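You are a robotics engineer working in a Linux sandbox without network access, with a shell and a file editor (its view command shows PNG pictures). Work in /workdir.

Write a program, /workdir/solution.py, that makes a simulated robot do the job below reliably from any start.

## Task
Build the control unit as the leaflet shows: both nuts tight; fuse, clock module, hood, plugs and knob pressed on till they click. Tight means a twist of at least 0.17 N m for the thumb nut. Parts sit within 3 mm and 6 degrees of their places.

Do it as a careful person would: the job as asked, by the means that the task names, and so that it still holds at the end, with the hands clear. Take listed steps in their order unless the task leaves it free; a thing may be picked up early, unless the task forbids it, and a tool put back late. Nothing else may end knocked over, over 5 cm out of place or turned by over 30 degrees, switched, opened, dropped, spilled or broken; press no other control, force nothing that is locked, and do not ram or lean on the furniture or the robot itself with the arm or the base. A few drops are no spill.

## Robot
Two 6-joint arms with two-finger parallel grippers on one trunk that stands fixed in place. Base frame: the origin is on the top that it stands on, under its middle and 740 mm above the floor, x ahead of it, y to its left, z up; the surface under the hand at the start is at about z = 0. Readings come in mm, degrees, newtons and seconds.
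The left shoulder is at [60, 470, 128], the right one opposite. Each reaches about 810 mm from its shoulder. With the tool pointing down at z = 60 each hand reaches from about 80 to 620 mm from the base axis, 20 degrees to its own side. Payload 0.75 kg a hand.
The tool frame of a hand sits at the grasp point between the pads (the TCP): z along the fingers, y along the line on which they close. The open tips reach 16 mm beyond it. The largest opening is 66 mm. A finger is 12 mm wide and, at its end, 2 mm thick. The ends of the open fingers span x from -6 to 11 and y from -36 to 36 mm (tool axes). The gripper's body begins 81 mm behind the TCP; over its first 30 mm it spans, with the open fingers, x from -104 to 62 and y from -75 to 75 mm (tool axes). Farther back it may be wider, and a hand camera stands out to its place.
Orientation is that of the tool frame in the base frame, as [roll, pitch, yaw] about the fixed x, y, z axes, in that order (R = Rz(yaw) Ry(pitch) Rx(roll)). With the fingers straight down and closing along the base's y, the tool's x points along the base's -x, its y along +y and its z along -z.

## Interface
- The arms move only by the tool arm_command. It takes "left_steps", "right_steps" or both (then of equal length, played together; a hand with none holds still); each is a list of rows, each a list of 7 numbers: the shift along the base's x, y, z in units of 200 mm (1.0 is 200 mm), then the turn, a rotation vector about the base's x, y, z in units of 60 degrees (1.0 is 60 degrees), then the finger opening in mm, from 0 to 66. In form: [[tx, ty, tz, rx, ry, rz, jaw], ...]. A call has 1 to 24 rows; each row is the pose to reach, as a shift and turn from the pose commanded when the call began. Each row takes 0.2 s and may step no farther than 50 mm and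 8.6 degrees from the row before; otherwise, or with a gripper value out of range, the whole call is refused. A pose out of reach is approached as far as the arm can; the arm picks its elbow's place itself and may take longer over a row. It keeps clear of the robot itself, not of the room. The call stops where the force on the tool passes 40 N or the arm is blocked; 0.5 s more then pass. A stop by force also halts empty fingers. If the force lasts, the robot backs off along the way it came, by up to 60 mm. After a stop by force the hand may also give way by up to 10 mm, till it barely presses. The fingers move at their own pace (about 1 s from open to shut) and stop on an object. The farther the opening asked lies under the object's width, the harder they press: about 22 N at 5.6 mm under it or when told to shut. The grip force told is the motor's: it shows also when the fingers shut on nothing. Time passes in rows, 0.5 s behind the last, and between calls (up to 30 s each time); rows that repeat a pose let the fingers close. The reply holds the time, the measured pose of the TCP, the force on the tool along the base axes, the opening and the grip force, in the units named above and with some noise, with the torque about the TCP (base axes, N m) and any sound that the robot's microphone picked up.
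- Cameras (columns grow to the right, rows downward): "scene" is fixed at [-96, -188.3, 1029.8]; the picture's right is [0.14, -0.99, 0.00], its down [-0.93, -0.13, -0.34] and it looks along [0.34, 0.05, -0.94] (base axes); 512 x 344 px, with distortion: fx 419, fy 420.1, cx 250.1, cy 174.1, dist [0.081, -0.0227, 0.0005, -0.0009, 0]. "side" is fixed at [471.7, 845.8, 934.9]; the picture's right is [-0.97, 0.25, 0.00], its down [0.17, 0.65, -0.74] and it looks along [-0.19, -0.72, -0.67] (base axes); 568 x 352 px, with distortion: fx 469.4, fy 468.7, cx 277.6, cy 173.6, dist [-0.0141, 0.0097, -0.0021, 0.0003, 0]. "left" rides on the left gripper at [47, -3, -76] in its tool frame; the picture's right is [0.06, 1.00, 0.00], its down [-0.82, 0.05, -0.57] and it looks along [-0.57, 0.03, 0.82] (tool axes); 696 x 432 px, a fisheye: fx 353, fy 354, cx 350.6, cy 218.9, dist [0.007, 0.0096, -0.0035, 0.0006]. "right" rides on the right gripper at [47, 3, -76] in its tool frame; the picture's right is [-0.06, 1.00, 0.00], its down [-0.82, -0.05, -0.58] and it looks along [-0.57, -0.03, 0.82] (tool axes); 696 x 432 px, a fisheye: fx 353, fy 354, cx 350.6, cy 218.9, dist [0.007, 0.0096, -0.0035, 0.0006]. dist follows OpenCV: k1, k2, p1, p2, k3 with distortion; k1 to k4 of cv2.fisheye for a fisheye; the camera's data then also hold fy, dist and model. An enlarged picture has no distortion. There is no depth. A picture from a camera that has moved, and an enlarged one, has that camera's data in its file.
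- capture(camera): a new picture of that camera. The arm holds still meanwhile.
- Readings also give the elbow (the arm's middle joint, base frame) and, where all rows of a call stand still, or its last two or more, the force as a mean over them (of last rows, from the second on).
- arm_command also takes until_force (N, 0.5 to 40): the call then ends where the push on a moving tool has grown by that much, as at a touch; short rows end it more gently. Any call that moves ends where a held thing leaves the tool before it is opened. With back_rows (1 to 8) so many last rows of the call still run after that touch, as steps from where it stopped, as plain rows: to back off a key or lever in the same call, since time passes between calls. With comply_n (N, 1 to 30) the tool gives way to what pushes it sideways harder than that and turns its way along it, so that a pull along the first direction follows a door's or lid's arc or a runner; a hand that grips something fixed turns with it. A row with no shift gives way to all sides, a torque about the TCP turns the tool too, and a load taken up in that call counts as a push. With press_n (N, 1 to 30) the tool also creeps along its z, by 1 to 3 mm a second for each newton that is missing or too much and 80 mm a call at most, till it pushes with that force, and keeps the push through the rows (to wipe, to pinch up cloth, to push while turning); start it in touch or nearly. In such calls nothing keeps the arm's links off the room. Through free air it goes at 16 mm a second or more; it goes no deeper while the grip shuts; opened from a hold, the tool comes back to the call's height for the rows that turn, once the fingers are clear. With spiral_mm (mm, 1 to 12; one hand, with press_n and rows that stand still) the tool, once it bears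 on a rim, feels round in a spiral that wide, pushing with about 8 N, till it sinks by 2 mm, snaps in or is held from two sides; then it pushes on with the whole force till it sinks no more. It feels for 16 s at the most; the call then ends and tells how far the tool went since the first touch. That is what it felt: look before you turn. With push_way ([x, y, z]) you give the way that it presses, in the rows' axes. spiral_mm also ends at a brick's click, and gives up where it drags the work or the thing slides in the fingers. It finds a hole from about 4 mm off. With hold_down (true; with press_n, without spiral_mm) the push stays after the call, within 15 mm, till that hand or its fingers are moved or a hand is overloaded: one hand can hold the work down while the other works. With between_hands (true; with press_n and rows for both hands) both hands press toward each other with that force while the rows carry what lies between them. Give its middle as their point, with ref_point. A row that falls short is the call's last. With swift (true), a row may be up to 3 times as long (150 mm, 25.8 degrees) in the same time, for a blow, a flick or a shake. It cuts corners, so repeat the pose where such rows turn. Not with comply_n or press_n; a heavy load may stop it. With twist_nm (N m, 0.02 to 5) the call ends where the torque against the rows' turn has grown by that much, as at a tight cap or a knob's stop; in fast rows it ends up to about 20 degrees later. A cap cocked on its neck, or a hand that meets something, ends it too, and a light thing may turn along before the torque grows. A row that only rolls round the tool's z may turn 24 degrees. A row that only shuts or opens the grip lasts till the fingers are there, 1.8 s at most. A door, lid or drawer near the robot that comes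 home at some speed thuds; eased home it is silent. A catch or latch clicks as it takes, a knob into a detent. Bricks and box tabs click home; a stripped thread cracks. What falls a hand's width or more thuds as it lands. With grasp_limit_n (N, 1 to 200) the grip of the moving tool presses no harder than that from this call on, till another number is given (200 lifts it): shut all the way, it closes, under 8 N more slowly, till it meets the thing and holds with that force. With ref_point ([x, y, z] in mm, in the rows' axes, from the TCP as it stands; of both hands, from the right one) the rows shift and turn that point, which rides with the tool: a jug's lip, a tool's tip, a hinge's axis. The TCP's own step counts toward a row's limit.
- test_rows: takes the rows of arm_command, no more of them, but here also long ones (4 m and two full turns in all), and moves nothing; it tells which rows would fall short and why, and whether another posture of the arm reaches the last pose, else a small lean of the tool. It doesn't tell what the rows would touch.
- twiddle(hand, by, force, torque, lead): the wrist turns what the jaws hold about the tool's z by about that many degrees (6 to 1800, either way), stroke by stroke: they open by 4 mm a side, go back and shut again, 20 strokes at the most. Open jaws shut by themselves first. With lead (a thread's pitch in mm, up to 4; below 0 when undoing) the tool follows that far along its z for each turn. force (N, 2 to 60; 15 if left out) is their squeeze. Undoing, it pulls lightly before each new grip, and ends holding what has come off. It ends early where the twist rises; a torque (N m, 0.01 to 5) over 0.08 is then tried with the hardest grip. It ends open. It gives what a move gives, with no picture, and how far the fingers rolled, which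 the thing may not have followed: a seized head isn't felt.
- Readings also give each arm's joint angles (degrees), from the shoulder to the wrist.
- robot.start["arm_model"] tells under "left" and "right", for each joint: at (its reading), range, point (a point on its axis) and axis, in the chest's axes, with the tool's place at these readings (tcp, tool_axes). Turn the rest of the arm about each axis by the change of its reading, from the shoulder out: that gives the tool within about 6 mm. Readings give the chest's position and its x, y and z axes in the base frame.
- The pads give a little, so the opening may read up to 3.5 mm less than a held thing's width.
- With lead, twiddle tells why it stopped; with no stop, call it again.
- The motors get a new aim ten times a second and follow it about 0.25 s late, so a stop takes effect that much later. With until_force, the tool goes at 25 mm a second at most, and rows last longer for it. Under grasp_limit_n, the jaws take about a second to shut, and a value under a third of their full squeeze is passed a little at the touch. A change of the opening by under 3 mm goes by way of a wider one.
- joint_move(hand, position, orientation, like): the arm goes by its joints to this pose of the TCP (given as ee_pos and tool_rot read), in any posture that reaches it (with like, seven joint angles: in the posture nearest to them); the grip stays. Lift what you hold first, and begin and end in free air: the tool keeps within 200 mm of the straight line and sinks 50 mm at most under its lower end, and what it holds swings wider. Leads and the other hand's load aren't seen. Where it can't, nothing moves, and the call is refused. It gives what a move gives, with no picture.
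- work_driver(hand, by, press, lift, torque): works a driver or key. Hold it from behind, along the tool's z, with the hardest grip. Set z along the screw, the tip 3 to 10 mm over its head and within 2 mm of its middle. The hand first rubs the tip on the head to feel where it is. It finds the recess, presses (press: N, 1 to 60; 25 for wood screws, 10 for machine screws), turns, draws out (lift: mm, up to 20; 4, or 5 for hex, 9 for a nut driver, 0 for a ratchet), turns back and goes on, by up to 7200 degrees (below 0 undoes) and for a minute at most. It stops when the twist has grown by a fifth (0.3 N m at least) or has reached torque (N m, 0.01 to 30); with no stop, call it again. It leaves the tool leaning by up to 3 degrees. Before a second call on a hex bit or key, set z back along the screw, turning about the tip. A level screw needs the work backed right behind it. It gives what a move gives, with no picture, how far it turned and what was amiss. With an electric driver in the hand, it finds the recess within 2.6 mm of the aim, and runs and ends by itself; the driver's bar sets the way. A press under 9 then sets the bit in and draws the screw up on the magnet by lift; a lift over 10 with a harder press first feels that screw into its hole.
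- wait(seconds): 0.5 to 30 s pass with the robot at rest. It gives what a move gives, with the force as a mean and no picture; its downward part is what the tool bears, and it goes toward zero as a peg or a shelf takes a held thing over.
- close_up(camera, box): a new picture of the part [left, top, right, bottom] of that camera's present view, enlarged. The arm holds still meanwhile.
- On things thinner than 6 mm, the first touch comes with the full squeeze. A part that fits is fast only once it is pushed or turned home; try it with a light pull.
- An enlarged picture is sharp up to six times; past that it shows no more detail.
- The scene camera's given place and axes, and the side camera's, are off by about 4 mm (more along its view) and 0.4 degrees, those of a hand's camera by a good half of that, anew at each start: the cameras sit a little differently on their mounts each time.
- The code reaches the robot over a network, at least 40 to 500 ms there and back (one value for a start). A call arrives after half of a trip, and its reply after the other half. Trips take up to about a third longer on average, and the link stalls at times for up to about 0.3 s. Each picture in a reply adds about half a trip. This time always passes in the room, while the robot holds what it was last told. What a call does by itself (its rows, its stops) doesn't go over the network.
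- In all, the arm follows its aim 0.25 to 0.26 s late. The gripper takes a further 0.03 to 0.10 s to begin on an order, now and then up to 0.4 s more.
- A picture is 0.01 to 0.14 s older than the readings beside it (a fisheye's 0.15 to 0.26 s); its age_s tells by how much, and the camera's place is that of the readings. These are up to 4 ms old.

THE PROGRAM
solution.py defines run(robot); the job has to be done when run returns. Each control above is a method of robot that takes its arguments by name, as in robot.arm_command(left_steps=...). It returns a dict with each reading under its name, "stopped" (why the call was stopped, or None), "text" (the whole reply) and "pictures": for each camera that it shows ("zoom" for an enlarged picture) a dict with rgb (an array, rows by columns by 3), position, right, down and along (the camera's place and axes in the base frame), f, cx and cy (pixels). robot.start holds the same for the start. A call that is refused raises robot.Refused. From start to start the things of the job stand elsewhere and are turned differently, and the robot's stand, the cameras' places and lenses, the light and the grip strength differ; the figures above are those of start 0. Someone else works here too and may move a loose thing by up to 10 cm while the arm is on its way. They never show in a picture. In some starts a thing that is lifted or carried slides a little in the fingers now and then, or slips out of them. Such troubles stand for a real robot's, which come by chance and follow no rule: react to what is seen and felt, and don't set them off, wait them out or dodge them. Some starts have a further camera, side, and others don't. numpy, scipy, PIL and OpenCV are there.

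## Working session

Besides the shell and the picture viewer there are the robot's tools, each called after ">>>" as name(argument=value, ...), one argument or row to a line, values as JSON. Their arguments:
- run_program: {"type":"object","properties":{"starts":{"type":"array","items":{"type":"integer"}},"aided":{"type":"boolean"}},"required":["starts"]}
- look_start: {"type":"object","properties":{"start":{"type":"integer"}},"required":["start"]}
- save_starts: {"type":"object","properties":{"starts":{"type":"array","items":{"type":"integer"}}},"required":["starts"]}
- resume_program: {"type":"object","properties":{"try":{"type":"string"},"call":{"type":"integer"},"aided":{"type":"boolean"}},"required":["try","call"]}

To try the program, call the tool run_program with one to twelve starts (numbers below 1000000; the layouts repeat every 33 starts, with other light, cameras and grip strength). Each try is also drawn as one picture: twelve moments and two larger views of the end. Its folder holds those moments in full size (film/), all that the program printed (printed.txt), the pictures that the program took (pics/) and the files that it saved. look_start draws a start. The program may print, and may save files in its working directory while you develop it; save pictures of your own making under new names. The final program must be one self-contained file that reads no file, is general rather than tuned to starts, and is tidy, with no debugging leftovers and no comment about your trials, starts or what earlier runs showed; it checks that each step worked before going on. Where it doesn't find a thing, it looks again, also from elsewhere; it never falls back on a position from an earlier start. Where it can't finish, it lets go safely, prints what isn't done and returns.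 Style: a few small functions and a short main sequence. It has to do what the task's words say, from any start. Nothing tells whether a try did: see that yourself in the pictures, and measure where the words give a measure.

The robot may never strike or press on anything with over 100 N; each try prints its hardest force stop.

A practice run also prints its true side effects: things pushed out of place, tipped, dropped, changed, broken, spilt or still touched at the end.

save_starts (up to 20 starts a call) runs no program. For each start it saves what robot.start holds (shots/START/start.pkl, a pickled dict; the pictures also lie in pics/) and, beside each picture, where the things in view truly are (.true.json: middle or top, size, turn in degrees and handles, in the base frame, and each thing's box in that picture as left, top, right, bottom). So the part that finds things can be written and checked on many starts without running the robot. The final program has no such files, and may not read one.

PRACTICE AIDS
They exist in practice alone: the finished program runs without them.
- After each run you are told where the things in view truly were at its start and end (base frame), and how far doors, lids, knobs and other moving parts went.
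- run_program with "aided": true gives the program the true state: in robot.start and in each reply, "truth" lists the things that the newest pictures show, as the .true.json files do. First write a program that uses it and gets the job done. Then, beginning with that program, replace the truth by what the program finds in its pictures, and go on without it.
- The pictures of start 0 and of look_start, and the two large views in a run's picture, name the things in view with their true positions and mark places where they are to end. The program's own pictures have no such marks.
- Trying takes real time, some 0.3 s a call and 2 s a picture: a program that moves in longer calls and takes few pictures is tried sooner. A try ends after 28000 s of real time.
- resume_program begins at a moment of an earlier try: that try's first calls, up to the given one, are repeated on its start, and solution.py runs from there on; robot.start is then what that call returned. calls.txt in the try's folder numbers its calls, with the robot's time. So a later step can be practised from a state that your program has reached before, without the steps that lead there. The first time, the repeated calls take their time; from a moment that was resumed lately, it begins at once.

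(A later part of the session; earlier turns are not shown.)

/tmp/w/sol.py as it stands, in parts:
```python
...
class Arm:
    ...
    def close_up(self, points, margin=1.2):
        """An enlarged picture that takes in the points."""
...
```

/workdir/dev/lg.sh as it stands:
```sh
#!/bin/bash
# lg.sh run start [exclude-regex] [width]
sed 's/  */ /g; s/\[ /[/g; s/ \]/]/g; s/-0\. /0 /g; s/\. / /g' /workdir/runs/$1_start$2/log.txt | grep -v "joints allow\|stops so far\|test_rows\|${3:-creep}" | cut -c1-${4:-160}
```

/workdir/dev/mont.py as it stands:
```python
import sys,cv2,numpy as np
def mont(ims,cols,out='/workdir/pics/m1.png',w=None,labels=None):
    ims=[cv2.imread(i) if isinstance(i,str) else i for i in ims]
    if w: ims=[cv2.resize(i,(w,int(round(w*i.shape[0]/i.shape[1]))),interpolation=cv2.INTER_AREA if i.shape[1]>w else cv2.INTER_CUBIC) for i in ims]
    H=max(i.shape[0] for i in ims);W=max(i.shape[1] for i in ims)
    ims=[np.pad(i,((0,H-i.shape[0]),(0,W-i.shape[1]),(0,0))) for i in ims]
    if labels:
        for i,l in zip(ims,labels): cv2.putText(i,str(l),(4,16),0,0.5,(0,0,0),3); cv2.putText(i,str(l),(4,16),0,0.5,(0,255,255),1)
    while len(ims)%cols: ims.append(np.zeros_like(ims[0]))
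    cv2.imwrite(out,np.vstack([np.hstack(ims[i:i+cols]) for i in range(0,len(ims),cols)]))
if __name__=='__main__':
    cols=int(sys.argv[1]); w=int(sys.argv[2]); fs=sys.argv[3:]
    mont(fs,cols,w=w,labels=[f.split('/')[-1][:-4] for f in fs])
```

View /workdir/pics/m1.png

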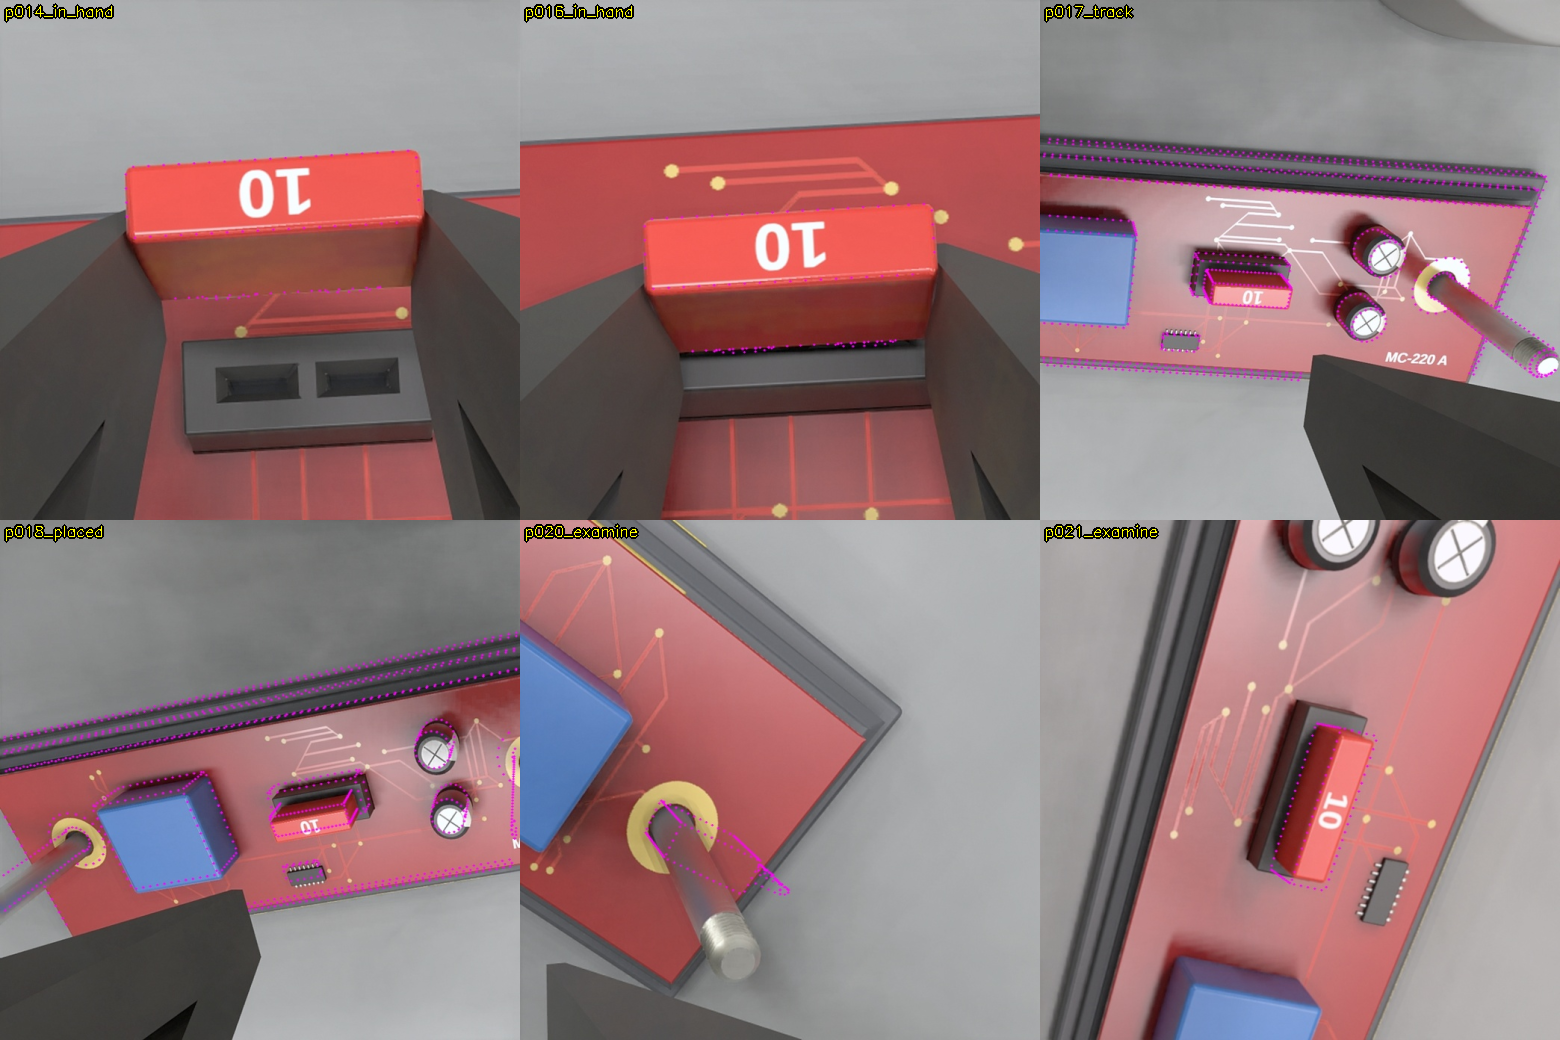

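```bash
cd /workdir && grep -l "pop\|snap, snap" runs/0*/log.txt; for f in $(grep -l "pop\|snap, snap" runs/035*/log.txt); do echo $f; sed 's/  */ /g' $f | grep -v creep | grep -B12 -A10 "pop\|snap, snap" | cut -c1-150; done; sed -n 205,222p runs/035_start34/calls.txt; ls runs/035_start34/pics | tail -5
```

```text
runs/035_start39/log.txt
runs/035_start39/log.txt
 close in 0.60 [ 0.5 -0.1 0.1 0.3 -0.1 0.1]
 bear 1.85 [-0.9, 2.2, 6.1] [0.2 0.7]
 bear 1.26 [1.4, 2.7, 3.4] [-0.4 -0.2]
 bear -0.34 [-0.9, 0.1, 8.5] [0. 0.4]
in hand [-0.1 -0.1 0.9 0.4 3.7 0.2] 0.84 17.90 [p122]
probe [-0.3 0.8 4.7 -0.1 3.6 -0. ] [5.7 5.6] [-0.9, 0.1, 8.5]
 bear 9.92 [0.0, 0.9, 7.9] [-0.2 -0.4]
 ** heard: snap
 bear 6.12 [0.5, 3.5, 12.5] [0.4 0.2]
 bear 5.83 [-0.2, 1.6, 11.9] [-0.1 -0. ]
 bear 5.83 [-0.9, 1.5, 18.4] [ 0.1 -0.1]
home -0.17 [-0.9, 1.5, 18.4]
 ** heard: pop
checkpoint 14 call 1209 clock 1949.90
examine right [-0. -0.5 -2.1 -0.7 0.2 -0.1] tilt 0.74 0.64 0.64 o 0.88 [0. 0. 1.5] [p123]
hover [-0.2 0.7 -0. -0. -0. -0. ] 0.75 tilt 0.06 [ 3.3 0.6 19.5] [p124]
shut [-0.2 -0.8 -0.5 -0.3 -0.4 0.5] 20.70 21.70
in hand [-0.6 0.3 0.7 0.1 -0.8 -0.3] 0.62 20.70 [p125]
track [ 0.7 -0.2 1.2 0. 0.1 -0.4] 0.69 1 0.65 0.65 [p126]
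guide [-0.3 0.1 -0. 0. -0. 0. ] 0.62
 close in 0.85 [-0.6 0.7 1.4 0.2 -0.8 0.2]
 close in 1.33 [-1.3 0.1 1. 0.4 -0.1 -0.3]
 close in 1.23 [ 0.5 1.1 0.7 -0. -0.1 -0.3]
 close in 0.49 [ 0.4 0.1 0.1 0.4 -0.1 -0. ]
 bear -0.49 [0.6, 2.0, 3.5] [-0.1 0.3]
in hand [-0.1 0. 0. 0.2 0.1 -0. ] 0.61 20.70 [p127]
probe [ 0.3 0.5 5. 0.2 0.2 -0. ] [4.9 5. ] [0.6, 2.0, 3.5]
 bear 5.40 [1.3, 0.9, 2.8] [-0.1 0.1]
 ** heard: snap, snap
 bear 3.99 [-1.2, -1.4, 9.5] [-0.1 -0.3]
 bear 3.97 [0.0, 0.7, 9.7] [-0.1 0.1]
 bear 3.97 [0.8, 2.0, 14.2] [-0. -0.1]
home -2.03 [0.8, 2.0, 14.2]
checkpoint 15 call 1258 clock 2012.80
205 359.6 s arm_command
206 361.0 s arm_command
207 362.6 s arm_command
208 366.4 s arm_command
209 366.5 s close_up
210 367.8 s arm_command
211 369.6 s arm_command
212 369.7 s close_up
213 373.8 s arm_command
214 375.1 s arm_command
215 376.5 s arm_command
216 377.9 s arm_command
217 379.4 s arm_command
218 380.8 s arm_command
219 382.2 s arm_command
220 382.3 s close_up
221 383.9 s arm_command
222 385.5 s arm_command
502_zoom.png
504_zoom.json
504_zoom.png
508_zoom.json
508_zoom.png
```

```bash
cd /workdir && cat > solution.py <<'E'
def run(robot):
    def show(tag, r): print(tag, [l for l in r['text'].split('\n') if not l.startswith(('left','chest','right_j','right_elb','right_to'))])
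    show('start', robot.start)
    show('wait', robot.wait(seconds=2))
    for i in range(3):
        show('down', robot.arm_command(right_steps=[[0,0,-2.5/200,0,0,0,0],[0,0,-5/200,0,0,0,0]]))
    show('zoom', robot.close_up(camera='right', box=[250,150,450,350]))
E
```

```text
(no output)
```

>>> resume_program(
  try="035_start34",
  call=211,
)

```text
start 34: the program ran to its end; ended at 375 s after 5 calls; force stops 0; side effects: unit fuse is still touched; picture: runs/036_start34/film.png
truly, at the start (base frame, mm): control unit base middle [113.0, -42.0, 36.0], turned 98.0 degrees; supply board middle [158.0, -283.0, 9.0], turned -105.0 degrees; logic board middle [420.0, -290.0, 21.0], turned 72.0 degrees; display board middle [247.0, -293.0, 29.0], turned -94.0 degrees; spacer middle [353.0, -139.0, 11.0], turned 176.0 degrees; spacer middle [318.0, -195.0, 11.0], turned -123.0 degrees; spacer middle [418.0, 179.0, 11.0], turned 150.0 degrees; spacer middle [307.0, -212.0, 7.0], turned 174.0 degrees; thumb nut middle [234.0, -102.0, 7.0], turned -156.0 degrees; thumb nut middle [219.0, 91.0, 21.0], turned 101.0 degrees; blade fuse middle [318.0, 172.0, 3.0], turned -27.0 degrees; clock module middle [544.0, 195.0, 9.0], turned 65.0 degrees; terminal plug middle [118.0, 105.0, 13.0], turned -74.0 degrees; terminal plug middle [350.0, -94.0, 13.0], turned 16.0 degrees; control knob middle [457.0, -103.0, 8.0], turned 71.0 degrees; control unit hood middle [309.0, -532.0, 38.0], turned 114.0 degrees
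truly, at the end (base frame, mm): control unit base middle [113.0, -41.0, 36.0], turned 98.0 degrees; supply board middle [113.0, -41.0, 24.0], turned 98.0 degrees; logic board middle [420.0, -290.0, 21.0], turned 72.0 degrees; display board middle [247.0, -293.0, 29.0], turned -94.0 degrees; spacer middle [353.0, -139.0, 11.0], turned 176.0 degrees; spacer middle [318.0, -195.0, 11.0], turned -123.0 degrees; spacer middle [418.0, 179.0, 11.0], turned 150.0 degrees; spacer middle [307.0, -212.0, 7.0], turned 174.0 degrees; thumb nut middle [234.0, -102.0, 7.0], turned -156.0 degrees; thumb nut middle [219.0, 91.0, 21.0], turned 101.0 degrees; blade fuse middle [107.0, -36.0, 42.0], turned -82.0 degrees; clock module middle [544.0, 195.0, 9.0], turned 65.0 degrees; terminal plug middle [118.0, 105.0, 13.0], turned -74.0 degrees; terminal plug middle [350.0, -94.0, 13.0], turned 16.0 degrees; control knob middle [457.0, -103.0, 8.0], turned 71.0 degrees; control unit hood middle [309.0, -532.0, 38.0], turned 114.0 degrees
start ['clock: 368.9', 'right_ee_pos: [120.7, -31.4, 63.2]', 'right_contact_force: [0.4, 1.9, 1.5]', 'right_opening: 18.4', 'right_grasp_force: 23.8', "right joints allow a turn about the tool's z of: [120.0, -220.0]"]
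wait ['clock: 371.5', 'right_ee_pos: [120.3, -31.8, 61.8]', 'right_contact_force: [-0.6, -0.3, 2.2]', 'right_mean force: [0.38, 0.5, 2.22]', 'right_opening: 18.4', 'right_grasp_force: 23.9']
down ['clock: 372.4', 'right_ee_pos: [120.3, -31.5, 57.6]', 'right_contact_force: [-0.4, -0.1, 1.6]', 'right_opening: 18.4', 'right_grasp_force: 23.9', "right joints allow a turn about the tool's z of: [120.0, -220.0]"]
down ['clock: 373.6', 'right_ee_pos: [120.4, -31.3, 52.6]', 'right_contact_force: [-0.8, 0.3, 2.0]', 'right_opening: 18.4', 'right_grasp_force: 23.9', "right joints allow a turn about the tool's z of: [120.0, -220.0]"]
down ['clock: 374.6', 'right_ee_pos: [120.1, -31.9, 47.6]', 'right_contact_force: [0.2, 0.1, 1.0]', 'right_opening: 18.4', 'right_grasp_force: 24.0', "right joints allow a turn about the tool's z of: [120.0, -220.0]"]
zoom ['3.23 times; it has an f, cx and cy of its own']
```

>>> resume_program(
  try="035_start34",
  call=219,
)

```text
start 34: the program ran to its end; ended at 387 s after 5 calls; force stops 0; side effects: unit low is still touched; unit fuse is still touched; picture: runs/037_start34/film.png
truly, at the start (base frame, mm): control unit base middle [113.0, -42.0, 36.0], turned 98.0 degrees; supply board middle [158.0, -283.0, 9.0], turned -105.0 degrees; logic board middle [420.0, -290.0, 21.0], turned 72.0 degrees; display board middle [247.0, -293.0, 29.0], turned -94.0 degrees; spacer middle [353.0, -139.0, 11.0], turned 176.0 degrees; spacer middle [318.0, -195.0, 11.0], turned -123.0 degrees; spacer middle [418.0, 179.0, 11.0], turned 150.0 degrees; spacer middle [307.0, -212.0, 7.0], turned 174.0 degrees; thumb nut middle [234.0, -102.0, 7.0], turned -156.0 degrees; thumb nut middle [219.0, 91.0, 21.0], turned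 101.0 degrees; blade fuse middle [318.0, 172.0, 3.0], turned -27.0 degrees; clock module middle [544.0, 195.0, 9.0], turned 65.0 degrees; terminal plug middle [118.0, 105.0, 13.0], turned -74.0 degrees; terminal plug middle [350.0, -94.0, 13.0], turned 16.0 degrees; control knob middle [457.0, -103.0, 8.0], turned 71.0 degrees; control unit hood middle [309.0, -532.0, 38.0], turned 114.0 degrees
truly, at the end (base frame, mm): control unit base middle [113.0, -41.0, 36.0], turned 98.0 degrees; supply board middle [113.0, -41.0, 24.0], turned 98.0 degrees; logic board middle [420.0, -290.0, 21.0], turned 72.0 degrees; display board middle [247.0, -293.0, 29.0], turned -94.0 degrees; spacer middle [353.0, -139.0, 11.0], turned 176.0 degrees; spacer middle [318.0, -195.0, 11.0], turned -123.0 degrees; spacer middle [418.0, 179.0, 11.0], turned 150.0 degrees; spacer middle [307.0, -212.0, 7.0], turned 174.0 degrees; thumb nut middle [234.0, -102.0, 7.0], turned -156.0 degrees; thumb nut middle [219.0, 91.0, 21.0], turned 101.0 degrees; blade fuse middle [109.0, -33.0, 29.0], turned -82.0 degrees; clock module middle [544.0, 195.0, 9.0], turned 65.0 degrees; terminal plug middle [118.0, 105.0, 13.0], turned -74.0 degrees; terminal plug middle [350.0, -94.0, 13.0], turned 16.0 degrees; control knob middle [457.0, -103.0, 8.0], turned 71.0 degrees; control unit hood middle [309.0, -532.0, 38.0], turned 114.0 degrees
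start ['clock: 381.5', 'right_ee_pos: [121.7, -29.9, 36.9]', 'right_contact_force: [-1.0, 0.9, 7.8]', 'right_opening: 18.3', 'right_grasp_force: 23.8', "right joints allow a turn about the tool's z of: [120.0, -220.0]"]
wait ['clock: 384.1', 'right_ee_pos: [121.7, -29.9, 36.7]', 'right_contact_force: [-0.2, -0.1, 8.2]', 'right_mean force: [-0.38, 0.42, 8.67]', 'right_opening: 18.3', 'right_grasp_force: 23.8']
down ['clock: 385.1', 'right_ee_pos: [121.4, -29.9, 35.3]', 'right_contact_force: [0.8, 0.0, 12.0]', 'right_opening: 18.3', 'right_grasp_force: 23.8', "right joints allow a turn about the tool's z of: [120.0, -220.0]"]
down ['clock: 386.0', 'right_ee_pos: [121.5, -29.7, 35.1]', 'right_contact_force: [1.2, -3.0, 17.9]', 'right_opening: 18.3', 'right_grasp_force: 24.3', "right joints allow a turn about the tool's z of: [120.0, -220.0]"]
down ['clock: 387.0', 'right_ee_pos: [121.5, -29.6, 35.0]', 'right_contact_force: [0.4, -6.3, 23.5]', 'right_opening: 18.3', 'right_grasp_force: 23.9', "right joints allow a turn about the tool's z of: [120.0, -220.0]"]
zoom ['3.23 times; it has an f, cx and cy of its own']
```

```bash
cd /workdir && sed -n 219,252p runs/035_start34/calls.txt | tr '\n' ';'; cat > solution.py <<'E'
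def run(robot):
    def show(tag, r): print(tag, [l for l in r['text'].split('\n') if not l.startswith(('left','chest','right_j','right_elb','right_to'))])
    show('start', robot.start)
    robot.capture(camera='right')
E
```

```text
219 382.2 s arm_command;220 382.3 s close_up;221 383.9 s arm_command;222 385.5 s arm_command;223 387.1 s arm_command;224 388.7 s arm_command;225 390.7 s arm_command;226 391.6 s arm_command;227 393.0 s arm_command;228 394.5 s arm_command;229 397.0 s arm_command;230 397.0 s close_up;231 398.7 s arm_command;232 398.8 s close_up;233 404.4 s arm_command;234 406.0 s arm_command;235 407.3 s arm_command;236 408.7 s arm_command;237 410.1 s arm_command;238 411.4 s arm_command;239 413.0 s arm_command;240 414.6 s arm_command;241 416.2 s arm_command;242 417.8 s arm_command;243 419.6 s arm_command;244 420.9 s arm_command;245 421.9 s arm_command;246 423.3 s arm_command;247 424.4 s arm_command;248 428.0 s arm_command;249 429.2 s arm_command;250 430.4 s arm_command;251 434.4 s arm_command;252 435.4 s wait;
```

>>> resume_program(
  try="035_start34",
  call=232,
)

```text
start 34: the program ran to its end; ended at 398 s after 1 calls; force stops 0; side effects: none; picture: runs/038_start34/film.png
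truly, at the start (base frame, mm): control unit base middle [113.0, -42.0, 36.0], turned 98.0 degrees; supply board middle [158.0, -283.0, 9.0], turned -105.0 degrees; logic board middle [420.0, -290.0, 21.0], turned 72.0 degrees; display board middle [247.0, -293.0, 29.0], turned -94.0 degrees; spacer middle [353.0, -139.0, 11.0], turned 176.0 degrees; spacer middle [318.0, -195.0, 11.0], turned -123.0 degrees; spacer middle [418.0, 179.0, 11.0], turned 150.0 degrees; spacer middle [307.0, -212.0, 7.0], turned 174.0 degrees; thumb nut middle [234.0, -102.0, 7.0], turned -156.0 degrees; thumb nut middle [219.0, 91.0, 21.0], turned 101.0 degrees; blade fuse middle [318.0, 172.0, 3.0], turned -27.0 degrees; clock module middle [544.0, 195.0, 9.0], turned 65.0 degrees; terminal plug middle [118.0, 105.0, 13.0], turned -74.0 degrees; terminal plug middle [350.0, -94.0, 13.0], turned 16.0 degrees; control knob middle [457.0, -103.0, 8.0], turned 71.0 degrees; control unit hood middle [309.0, -532.0, 38.0], turned 114.0 degrees
truly, at the end (base frame, mm): control unit base middle [113.0, -41.0, 36.0], turned 98.0 degrees; supply board middle [112.0, -41.0, 24.0], turned 98.0 degrees; logic board middle [420.0, -290.0, 21.0], turned 72.0 degrees; display board middle [247.0, -293.0, 29.0], turned -94.0 degrees; spacer middle [353.0, -139.0, 11.0], turned 176.0 degrees; spacer middle [318.0, -195.0, 11.0], turned -123.0 degrees; spacer middle [418.0, 179.0, 11.0], turned 150.0 degrees; spacer middle [307.0, -212.0, 7.0], turned 174.0 degrees; thumb nut middle [234.0, -102.0, 7.0], turned -156.0 degrees; thumb nut middle [219.0, 91.0, 21.0], turned 101.0 degrees; blade fuse middle [108.0, -34.0, 29.0], turned -82.0 degrees; clock module middle [544.0, 195.0, 9.0], turned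 65.0 degrees; terminal plug middle [118.0, 105.0, 13.0], turned -74.0 degrees; terminal plug middle [350.0, -94.0, 13.0], turned 16.0 degrees; control knob middle [457.0, -103.0, 8.0], turned 71.0 degrees; control unit hood middle [309.0, -532.0, 38.0], turned 114.0 degrees
start ['2.90 times; it has an f, cx and cy of its own']
```

>>> resume_program(
  try="035_start34",
  call=244,
)

```text
start 34: the program ran to its end; ended at 420 s after 1 calls; force stops 0; side effects: none; picture: runs/039_start34/film.png
truly, at the start (base frame, mm): control unit base middle [113.0, -42.0, 36.0], turned 98.0 degrees; supply board middle [158.0, -283.0, 9.0], turned -105.0 degrees; logic board middle [420.0, -290.0, 21.0], turned 72.0 degrees; display board middle [247.0, -293.0, 29.0], turned -94.0 degrees; spacer middle [353.0, -139.0, 11.0], turned 176.0 degrees; spacer middle [318.0, -195.0, 11.0], turned -123.0 degrees; spacer middle [418.0, 179.0, 11.0], turned 150.0 degrees; spacer middle [307.0, -212.0, 7.0], turned 174.0 degrees; thumb nut middle [234.0, -102.0, 7.0], turned -156.0 degrees; thumb nut middle [219.0, 91.0, 21.0], turned 101.0 degrees; blade fuse middle [318.0, 172.0, 3.0], turned -27.0 degrees; clock module middle [544.0, 195.0, 9.0], turned 65.0 degrees; terminal plug middle [118.0, 105.0, 13.0], turned -74.0 degrees; terminal plug middle [350.0, -94.0, 13.0], turned 16.0 degrees; control knob middle [457.0, -103.0, 8.0], turned 71.0 degrees; control unit hood middle [309.0, -532.0, 38.0], turned 114.0 degrees
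truly, at the end (base frame, mm): control unit base middle [113.0, -41.0, 36.0], turned 98.0 degrees; supply board middle [113.0, -42.0, 24.0], turned 98.0 degrees; logic board middle [420.0, -290.0, 21.0], turned 72.0 degrees; display board middle [247.0, -293.0, 29.0], turned -94.0 degrees; spacer middle [353.0, -139.0, 11.0], turned 176.0 degrees; spacer middle [318.0, -195.0, 11.0], turned -123.0 degrees; spacer middle [418.0, 179.0, 11.0], turned 150.0 degrees; spacer middle [307.0, -212.0, 7.0], turned 174.0 degrees; thumb nut middle [234.0, -102.0, 7.0], turned -156.0 degrees; thumb nut middle [219.0, 91.0, 21.0], turned 101.0 degrees; blade fuse middle [109.0, -34.0, 27.0], turned -82.0 degrees; clock module middle [544.0, 195.0, 9.0], turned 65.0 degrees; terminal plug middle [118.0, 105.0, 13.0], turned -74.0 degrees; terminal plug middle [350.0, -94.0, 13.0], turned 16.0 degrees; control knob middle [457.0, -103.0, 8.0], turned 71.0 degrees; control unit hood middle [309.0, -532.0, 38.0], turned 114.0 degrees
start ['clock: 420.1', 'right_ee_pos: [111.1, -31.2, 75.7]', 'right_contact_force: [-0.8, -0.1, -4.4]', 'right_opening: 0.3', 'right_grasp_force: 16.8', "right joints allow a turn about the tool's z of: [100.0, -240.0]"]
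```

```bash
cd /workdir && sed 's/  */ /g' runs/035_start34/log.txt | sed -n '/\[p18\]/,/TROUBLE/p' | cut -c1-150; cat > solution.py <<'E'
def run(robot):
    def show(tag, r): print(tag, [l for l in r['text'].split('\n') if not l.startswith(('left','chest','right_j','right j','right_elb','right_to','right_g','right_op'))])
    show('start', robot.start)
    for i in range(12):
        show('down', robot.arm_command(right_steps=[[0,0,-1.5/200,0,0,0,0],[0,0,-2.5/200,0,0,0,0]]))
E
```

```text
placed [ 0.4 0.7 -0.9 -0.3 0.8 0.2] 0.59 0.50 [p18]
 creep [ 0.7 1. -19.6 0.2 0. 0.3] [ 1. -0.5]
 creep [ 0.1 -0.1 -14.8 0.1 0. 0.3] [-0.1 -0.2]
 creep [ 0. 0.1 -9.2 0.2 0. 0.3] [0.1 0. ]
 creep [-0. 0.6 -5.3 0.2 0.1 0.3] [0.6 0.1]
 creep [-0.2 -0.6 -1.1 -0.2 0.1 0.2] [-0.6 0.1]
 close in 0.66 [ 0.2 0.6 1.1 0.2 -0.1 -0.2]
 bear 18.00 [-0.3, 0.3, 6.6] [-0.3 -1. ]
 bear 18.00 [-1.1, -1.9, 16.4] [0.1 0.3]
 bear 17.90 [-0.4, -0.7, 17.7] [-0.1 0. ]
 bear 17.80 [-1.3, -0.4, 25.2] [ 0. -0.]
TROUBLE fuse: the fuse is not home 
```

>>> resume_program(
  try="035_start34",
  call=237,
)

```text
start 34: the program ran to its end; ended at 421 s after 12 calls; force stops 0; side effects: unit fuse is still touched; picture: runs/040_start34/film.png
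truly, at the start (base frame, mm): control unit base middle [113.0, -42.0, 36.0], turned 98.0 degrees; supply board middle [158.0, -283.0, 9.0], turned -105.0 degrees; logic board middle [420.0, -290.0, 21.0], turned 72.0 degrees; display board middle [247.0, -293.0, 29.0], turned -94.0 degrees; spacer middle [353.0, -139.0, 11.0], turned 176.0 degrees; spacer middle [318.0, -195.0, 11.0], turned -123.0 degrees; spacer middle [418.0, 179.0, 11.0], turned 150.0 degrees; spacer middle [307.0, -212.0, 7.0], turned 174.0 degrees; thumb nut middle [234.0, -102.0, 7.0], turned -156.0 degrees; thumb nut middle [219.0, 91.0, 21.0], turned 101.0 degrees; blade fuse middle [318.0, 172.0, 3.0], turned -27.0 degrees; clock module middle [544.0, 195.0, 9.0], turned 65.0 degrees; terminal plug middle [118.0, 105.0, 13.0], turned -74.0 degrees; terminal plug middle [350.0, -94.0, 13.0], turned 16.0 degrees; control knob middle [457.0, -103.0, 8.0], turned 71.0 degrees; control unit hood middle [309.0, -532.0, 38.0], turned 114.0 degrees
truly, at the end (base frame, mm): control unit base middle [113.0, -40.0, 36.0], turned 98.0 degrees; supply board middle [113.0, -39.0, 24.0], turned 98.0 degrees; logic board middle [420.0, -290.0, 21.0], turned 72.0 degrees; display board middle [247.0, -293.0, 29.0], turned -94.0 degrees; spacer middle [353.0, -139.0, 11.0], turned 176.0 degrees; spacer middle [318.0, -195.0, 11.0], turned -123.0 degrees; spacer middle [418.0, 179.0, 11.0], turned 150.0 degrees; spacer middle [307.0, -212.0, 7.0], turned 174.0 degrees; thumb nut middle [234.0, -102.0, 7.0], turned -156.0 degrees; thumb nut middle [219.0, 91.0, 21.0], turned 101.0 degrees; blade fuse middle [109.0, -31.0, 27.0], turned -82.0 degrees; clock module middle [544.0, 195.0, 9.0], turned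 65.0 degrees; terminal plug middle [118.0, 105.0, 13.0], turned -74.0 degrees; terminal plug middle [350.0, -94.0, 13.0], turned 16.0 degrees; control knob middle [457.0, -103.0, 8.0], turned 71.0 degrees; control unit hood middle [309.0, -532.0, 38.0], turned 114.0 degrees
start ['clock: 409.2', 'right_ee_pos: [110.5, -31.0, 59.1]', 'right_contact_force: [-0.5, 1.3, 1.5]']
down ['clock: 410.2', 'right_ee_pos: [110.4, -30.6, 56.9]', 'right_contact_force: [-0.2, 1.9, 5.4]']
down ['clock: 411.2', 'right_ee_pos: [110.4, -30.2, 56.8]', 'right_contact_force: [-0.9, 1.0, 7.0]']
down ['clock: 412.1', 'right_ee_pos: [110.4, -29.8, 56.4]', 'right_contact_force: [-1.4, 0.8, 7.7]', 'heard: snap']
down ['clock: 413.1', 'right_ee_pos: [110.2, -30.2, 55.1]', 'right_contact_force: [-0.6, -0.5, 11.3]']
down ['clock: 414.1', 'right_ee_pos: [110.2, -30.1, 54.9]', 'right_contact_force: [-1.0, -0.9, 16.1]']
down ['clock: 415.0', 'right_ee_pos: [110.3, -29.9, 54.9]', 'right_contact_force: [-1.2, -4.5, 18.4]']
down ['clock: 416.0', 'right_ee_pos: [110.2, -29.7, 54.9]', 'right_contact_force: [0.0, -4.1, 22.2]']
down ['clock: 417.0', 'right_ee_pos: [110.3, -29.4, 54.9]', 'right_contact_force: [-0.6, -5.6, 23.9]']
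down ['clock: 417.9', 'right_ee_pos: [110.3, -29.1, 54.9]', 'right_contact_force: [-2.0, -5.4, 27.6]']
down ['clock: 418.9', 'right_ee_pos: [110.5, -28.7, 55.0]', 'right_contact_force: [-0.9, -6.6, 30.9]']
down ['clock: 419.9', 'right_ee_pos: [110.5, -28.4, 55.0]', 'right_contact_force: [-2.3, -9.2, 34.0]']
down ['clock: 420.9', 'right_ee_pos: [110.4, -28.1, 54.8]', 'right_contact_force: [-2.5, -9.0, 38.4]']
```

```bash
cd /workdir && python3 dev/mont.py 2 760 runs/035_start32/p03[56]*.jpg $(ls runs/035_start32/film/* | head -1) $(ls runs/035_start32/film/* | tail -1); ls runs/035_start32/film
```

```text
00_0s.png
01_28s.png
02_69s.png
03_121s.png
04_176s.png
05_225s.png
06_342s.png
07_422s.png
08_583s.png
09_750s.png
10_991s.png
11_1056s.png
```

View /workdir/pics/m1.png

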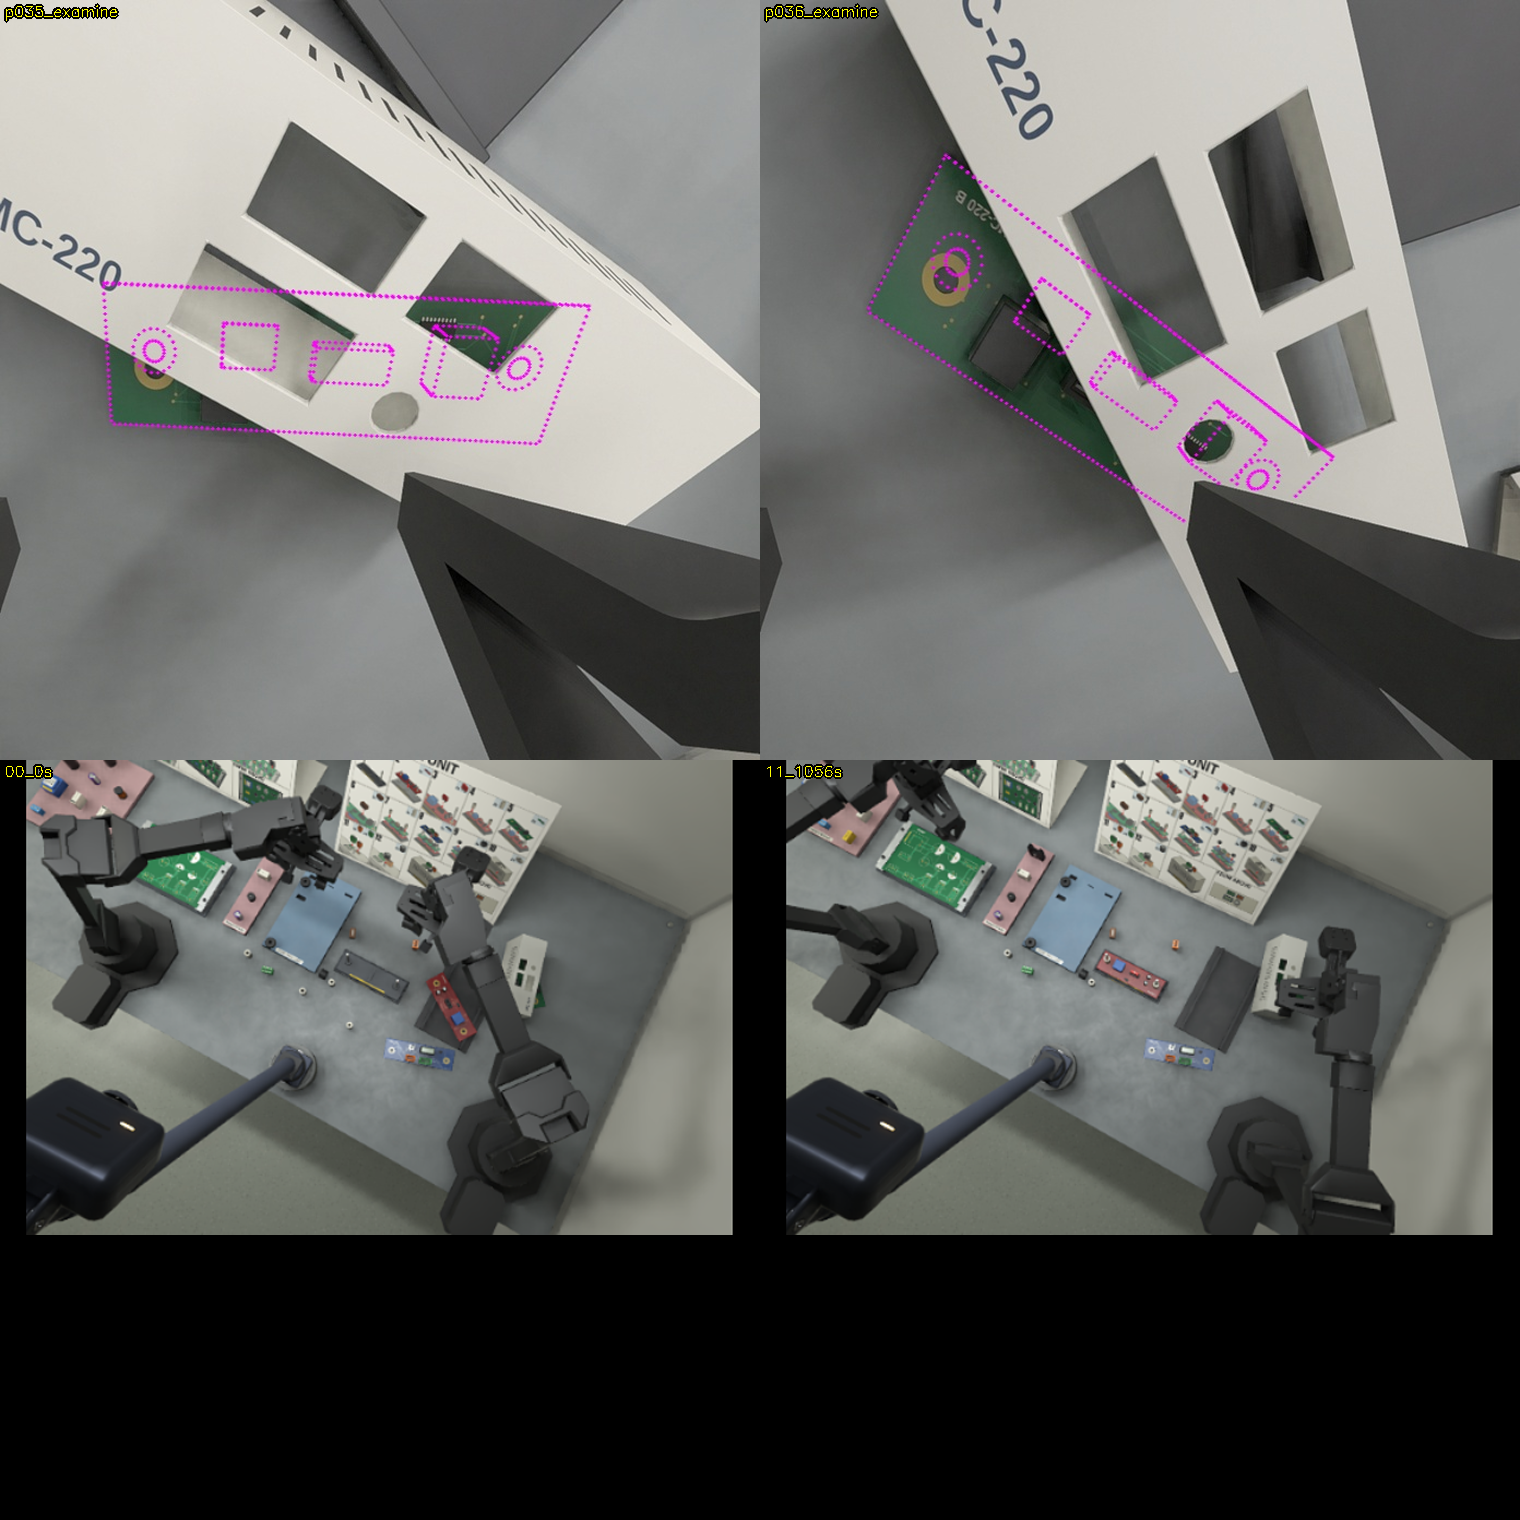

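```bash
cd /workdir && dev/lg.sh 035 30 "creep\|bear\|close in" 175 | sed -n '/checkpoint 2 /,/checkpoint 8 /p' | grep -v "^guide\|^in hand\|^track\|^probe\|^home\|^shut" | head -50; echo ....; dev/lg.sh 035 30 "creep\|bear\|close in" 150 | sed -n '/checkpoint 14 /,$p'
```

```text
checkpoint 2 call 134 clock 262.20
examine left [0.2 0 -0.7 -0.4 -0.5 0.3] tilt 0.63 0.84 0.84 o 0.90 [0 0 0.5] [p12]
hover [-0.1 -0.2 0 0 0 0.] 0.88 tilt 0.09 [3.3 -0.7 24.5] [p13]
placed [-0.3 -0.3 0 -0.3 -0.3 2.9] 0.84 0.71 [p18]
checkpoint 3 call 184 clock 340.30
examine right [0 0.2 -0.4 0 -0.1 0.5] tilt 0.09 0.71 0.72 o 0.75 [0 0 0.3] [p19]
hover [-0.3 0.1 0 0 0 -0.] 0.85 tilt 0.02 [1.2 3.2 24.5] [p20]
placed [0 0.1 -0.7 -0.1 -0.4 -3.5] 0.82 0.72 [p25]
checkpoint 4 call 228 clock 411.60
examine left [-0.2 0.4 2.3 0.4 0.3 -0.2] tilt 0.64 0.54 o 0.67 [0 0 0.] [p26]
hover [0.3 -0.3 -0.1 0.1 0.3 0.] 0.73 tilt 12.45 [32.5 6 19.1] [p27]
placed [0.2 0 0.1 -0.2 -0.5 -0.1] 0.75 0.68 [p32]
checkpoint 5 call 269 clock 479.10
examine left [0.1 -0.1 0.7 -0.1 -0.8 -0.5] tilt 0.80 0.58 0.62 o 0.72 [0 0 -0.4] [p33]
hover [0 -0.5 0 0 0 0.6] 0.76 tilt 0.03 [0 -3.4 24.5] [p34]
 ** heard: snap
checkpoint 6 call 301 clock 532.20
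examine left [0.1 0 -1.2 -0.3 -1.1 1.5] tilt 1.18 0.74 0.74 o 0.81 [0 0 1.] [p38]
hover [0.1 -0.1 0 -0.1 0 0.] 0.84 tilt 12.09 [1 -0.6 25.] [p39]
placed [0.1 -0.8 -0.3 -0.3 -0.7 -0.4] 0.86 0.76 [p44]
checkpoint 7 call 337 clock 586.50
examine left [0.7 4.2 -7.5 17.4 4.4 -3.6] tilt 72.49 0.30 0.30 o 0.52 [0 0 2.8] [p45]
hover [0.2 0 0 0 0 -0.] 0.25 tilt 52.54 [0 11.4 11.] [p46]
TROUBLE spacer: the spacer is not where it was 
survey tray:0.54 foam:0.49 rack:0.58 hood:0.57 disp:0.46 nut:0.49 oran:0.46 nut:0.45 gree:0.45 knob:0.40 spac:0.23
examine left [-7.4 25.2 0.3 -0.1 17.7 -177.8] tilt 101.34 0.22 0.27 o 0.24 [0 0 2.9] [p47]
TROUBLE spacer: the spacer is not where it was 
survey tray:0.54 foam:0.46 rack:0.55 hood:0.59 disp:0.39 nut:0.54 gree:0.48 oran:0.48 nut:0.48 knob:0.41 spac:0.45
examine left [10.9 11.2 -4.3 6.8 -4.8 83.2] tilt 67.97 0.13 0.27 o 0.40 [0 0 2.5] [p48]
hover [0.6 -1.3 0 0 0 0.] 0.24 tilt 22.78 [0 9.8 19.] [p49]
TROUBLE spacer: the spacer is not where it was 
survey tray:0.53 foam:0.45 rack:0.52 hood:0.56 disp:0.38 gree:0.46 nut:0.46 oran:0.46 knob:0.42 nut:0.36 spac:0.17
examine right [-20.2 -10.5 4.1 -12.5 -17.1 89.8] tilt 71.24 0.19 0.25 o 0.38 [0 0 -2.7] [p50]
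hover [3.8 -0.7 0 0 0 -0.] 0.08 tilt 46.22 [0 3.2 25.6] [p51]
TROUBLE spacer: the spacer is not where it was 
survey tray:0.54 foam:0.50 rack:0.54 hood:0.58 disp:0.47 spac:0.54 nut:0.50 gree:0.49 oran:0.43 knob:0.40 nut:0.38
examine left [-0.5 0.9 -1.5 -0.2 -0.3 0.3] tilt 0.37 0.78 0.79 o 0.85 [0 0 0.8] [p52]
hover [0.2 -0.4 0 -0.1 -0.1 0.] 0.87 tilt 0.06 [3.4 0 24.5] [p53]
placed [0.2 -0.6 0.2 -0.1 -0.2 2.2] 0.80 0.69 [p58]
checkpoint 8 call 650 clock 1241.40
....
checkpoint 14 call 1195 clock 2223.40
examine left [-0.4 0 -2.3 0.2 -0.8 0.5] tilt 89.20 0.64 0.64 o 0.77 [0 0 1.9] [p123]
hover [-0.6 -0.3 0 0 -0.1 -0.] 0.76 tilt 0.02 [0 10.5 12.4] [p124]
shut [0.2 1 -1.4 0 0.4 -0.1] 20.50 21.70
down [-0.1 -1 0.8 0 0.2 -0.3]
examine right [14.3 -9.8 1 2.7 -1.5 179.6] tilt 88.03 0.50 0.54 o 0.66 [0 0 -1.] [p125]
hover [-0.3 1 0 0 0 0.] 0.57 tilt 0.07 [0 10.5 5.6] [p126]
shut [0 0.4 -0.8 0 0.1 -0.2] 20.50 21.70
down [0.1 0.2 0.2 0.2 0.1 0.3]
examine left [-13.1 8.4 -1.3 -3.4 -6.9 -178.8] tilt 89.69 0.52 0.72 o 0.77 [0 0 1.] [p127]
hover [-0.1 -0.5 0 0 0 0.] 0.77 tilt 0.07 [0 10.5 12.4] [p128]
shut [-0.4 0.4 -0.8 -0.4 0.1 0.1] 20.80 21.70
down [-0.3 1.4 -0.4 0.2 0.1 0.]
examine right [13.7 -6.6 -0.1 0.4 -5.1 179.5] tilt 88.14 0.54 0.58 o 0.67 [0 0 -0.1] [p129]
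hover [0 1 0 0 0 0.] 0.57 tilt 0.05 [0 10.5 5.6] [p130]
shut [-0.6 0.8 -1.1 0.1 0.1 -0.2] 20.70 21.70
down [-0.8 0.4 -0.6 0 0 -0.2]
examine left [-15.3 9.4 -0.9 -5 -9.9 -179.] tilt 89.62 0.50 0.71 o 0.77 [0 0 0.6] [p131]
hover [0.1 -0.5 0 0 0 -0.] 0.77 tilt 0.06 [0 10.5 12.4] [p132]
shut [-0.1 0 -1.3 0 -0.1 0.2] 20.70 21.70
down [-0.4 0.7 -0.1 0.1 -0.1 -0.2]
TROUBLE knob: the knob could not be turned upright 
survey tray:0.49 foam:0.50 rack:0.55 knob:0.41
examine left [-13.2 9.3 -0.3 5.3 7.3 -178.5] tilt 89.44 0.47 0.68 o 0.76 [0 0 0.4] [p133]
hover [-0.5 -0.7 0 0 0 -0.] 0.63 tilt 37.61 [-2.7 11.3 12.2] [p134]
shut [-0.8 -0.6 1.3 0.1 0 0.] 20.80 21.70
in hand [-0.5 -0.1 0 -0.1 -0.6 -0.2] 0.85 20.80 [p135]
track [0.5 -0.4 -1.1 0 -0.1 -0.] -1.06 1 0.79 0.79 [p136]
guide [-0.3 -0.5 0 0 0 0.] 0.74
in hand [0 0 0.3 0 0.6 0.1] 0.87 20.80 [p137]
probe [0.9 -0.4 2.4 -0.2 -0.4 0.6] [7.6 7.6] [-0.5, 1.3, 2.3]
 ** heard: snap
home -1.37 [-1.8, 0.3, 16.8]
checkpoint 15 call 1418 clock 2655.70
```

```bash
cd /workdir && sed -n '/^def credit/,$p' src/e_search.py
```

```text
def credit(thing, views, cover, relief):
    """The agreement, less for a small part that would stand askew, hang in the air or be sunk deeper than to its body."""
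    if not thing.shape.small:
        return agreement(thing, views, cover)
    points = apply(thing.pose, thing.shape.edges.points)
    clearances = points[:, 2] - relief.heights[relief.cells(points)]
    of_body = thing.shape.edges.faces[:, 0] < thing.shape.firsts[1]
    clearance = min(abs(clearances.min()), abs(clearances[of_body].min()) + 1)
    askew = 12 < angle(thing.pose[:3, 2], Z) % 90 < 78
    buried = thing.centre[2] < relief.heights[relief.cells(thing.centre[None])][0]
    return agreement(thing, views, cover) * (0.7 + 0.3 * np.exp(-(clearance / 3.5) ** 2)) * 0.85 ** askew * 0.4 ** buried


def search(kind, views, place, turns, cover, relief, keep=4):
    """Tries the thing at the turns, around a place and a little above it; gives the best credit and the thing there."""
    shape = SHAPES[kind]
    scale = max(0.65, shape.radius / 36)
    anchor = shape.centre if shape.small else shape.blocks[0][2].mean(0)
    steps, heights = 2.5 * scale * np.arange(-3, 4), np.arange(0, 17, 2) if shape.small or 'board' in kind else [0]
    shifts = np.array(list(itertools.product(steps, steps, heights)))
    cutouts = [Cutout(view, place + Z * (shape.size[2] / 2 + np.mean(heights)), scale, set(shape.faces.colours)) for view in views]
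    tried = []
    for turned in turns:
        pose = shift(*place) @ turned @ shift(*-anchor)
        pose = raised(pose, place[2] - apply(pose, shape.corners)[:, 2].min())
        sums, counts = np.zeros((2, len(shifts))), np.full((2, 1), 5)
        for cutout in cutouts:
            eye = apply(inverse(pose), cutout.eye)
            edges, faces = shape.in_sight(shape.edges, eye, 90), shape.in_sight(shape.faces, eye, 70)
            faces = faces[faces.colours > 0]
            way = edges.along @ pose[:3, :3].T @ cutout.axes.T
            layers = np.rint(np.arctan2(way[:, 0], -way[:, 1]) * 6 / np.pi) % 6
            sums += [cutout.read(cutout.edges, layers, apply(pose, edges.points), shifts),
                     cutout.read(cutout.colours, faces.colours, apply(pose, faces.points), shifts)]
            counts += [[len(edges.points)], [len(faces.points)]]
        score = (sums / counts).prod(0)
        tried.append((score.max(), shift(*shifts[score.argmax()]) @ pose))
    poses = [pose for _, pose in sorted(tried, key=lambda pair: -pair[0])]
    upright = [pose for pose in poses[keep:] if pose[2, 2] > 0.999][:1]
    things = [fit([Thing(shape, pose, kind)], views, 4 * scale, cover)[0] for pose in poses[:keep] + upright]
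    return max(((credit(thing, views, cover, relief), thing) for thing in things), key=lambda pair: pair[0])


def best_views(views, place, count=5):
    """Near and steep views that show the place, from differing sides."""
    def worth(view):
        sight = unit(view.eye - place)
        novelty = min([angle(sight, other.eye - place) for other in chosen] + [25])
        return novelty * sight[2] / np.linalg.norm(view.eye - place)

    around = place + 12 * np.array([X, Y, -X, -Y])
    chosen, views = [], [view for view in views if view.shows(around).all() and not view.cover[0].hides(around, view.eye).any()]
    while views and len(chosen) < count:
        chosen.insert(0, max(views, key=worth))
        views.remove(chosen[0])
    return chosen


def open_ground(kind, things):
    """The cells of the map where such a thing may lie. Only a coloured part is told from what stands on the foam."""
    taken = (MAP[..., 0] > 600) | (MAP[..., 1] > 340) | (MAP[..., 1] < (-560 if SHAPES[kind].small else -660))
    for thing in things:
        blocks = thing.shape.blocks
        if thing.kind in FURNITURE:
            blocks = blocks[1:] * (kind in ROUND and thing.kind == 'foam') if SHAPES[kind].small else blocks * (thing.kind != 'rack')
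        for _, low, high in blocks:
            taken |= footprint(apply(thing.pose, np.vstack([low, high])))
    return cv2.dilate(np.uint8(taken), np.ones((3, 3))) == 0
```

```bash
cd /workdir && python3 dev/mont.py 4 390 runs/035_start30/p12[3567]*.jpg runs/035_start30/p04[5-9]*.jpg runs/035_start30/p05[0-2]*.jpg
```

```text
(no output)
```

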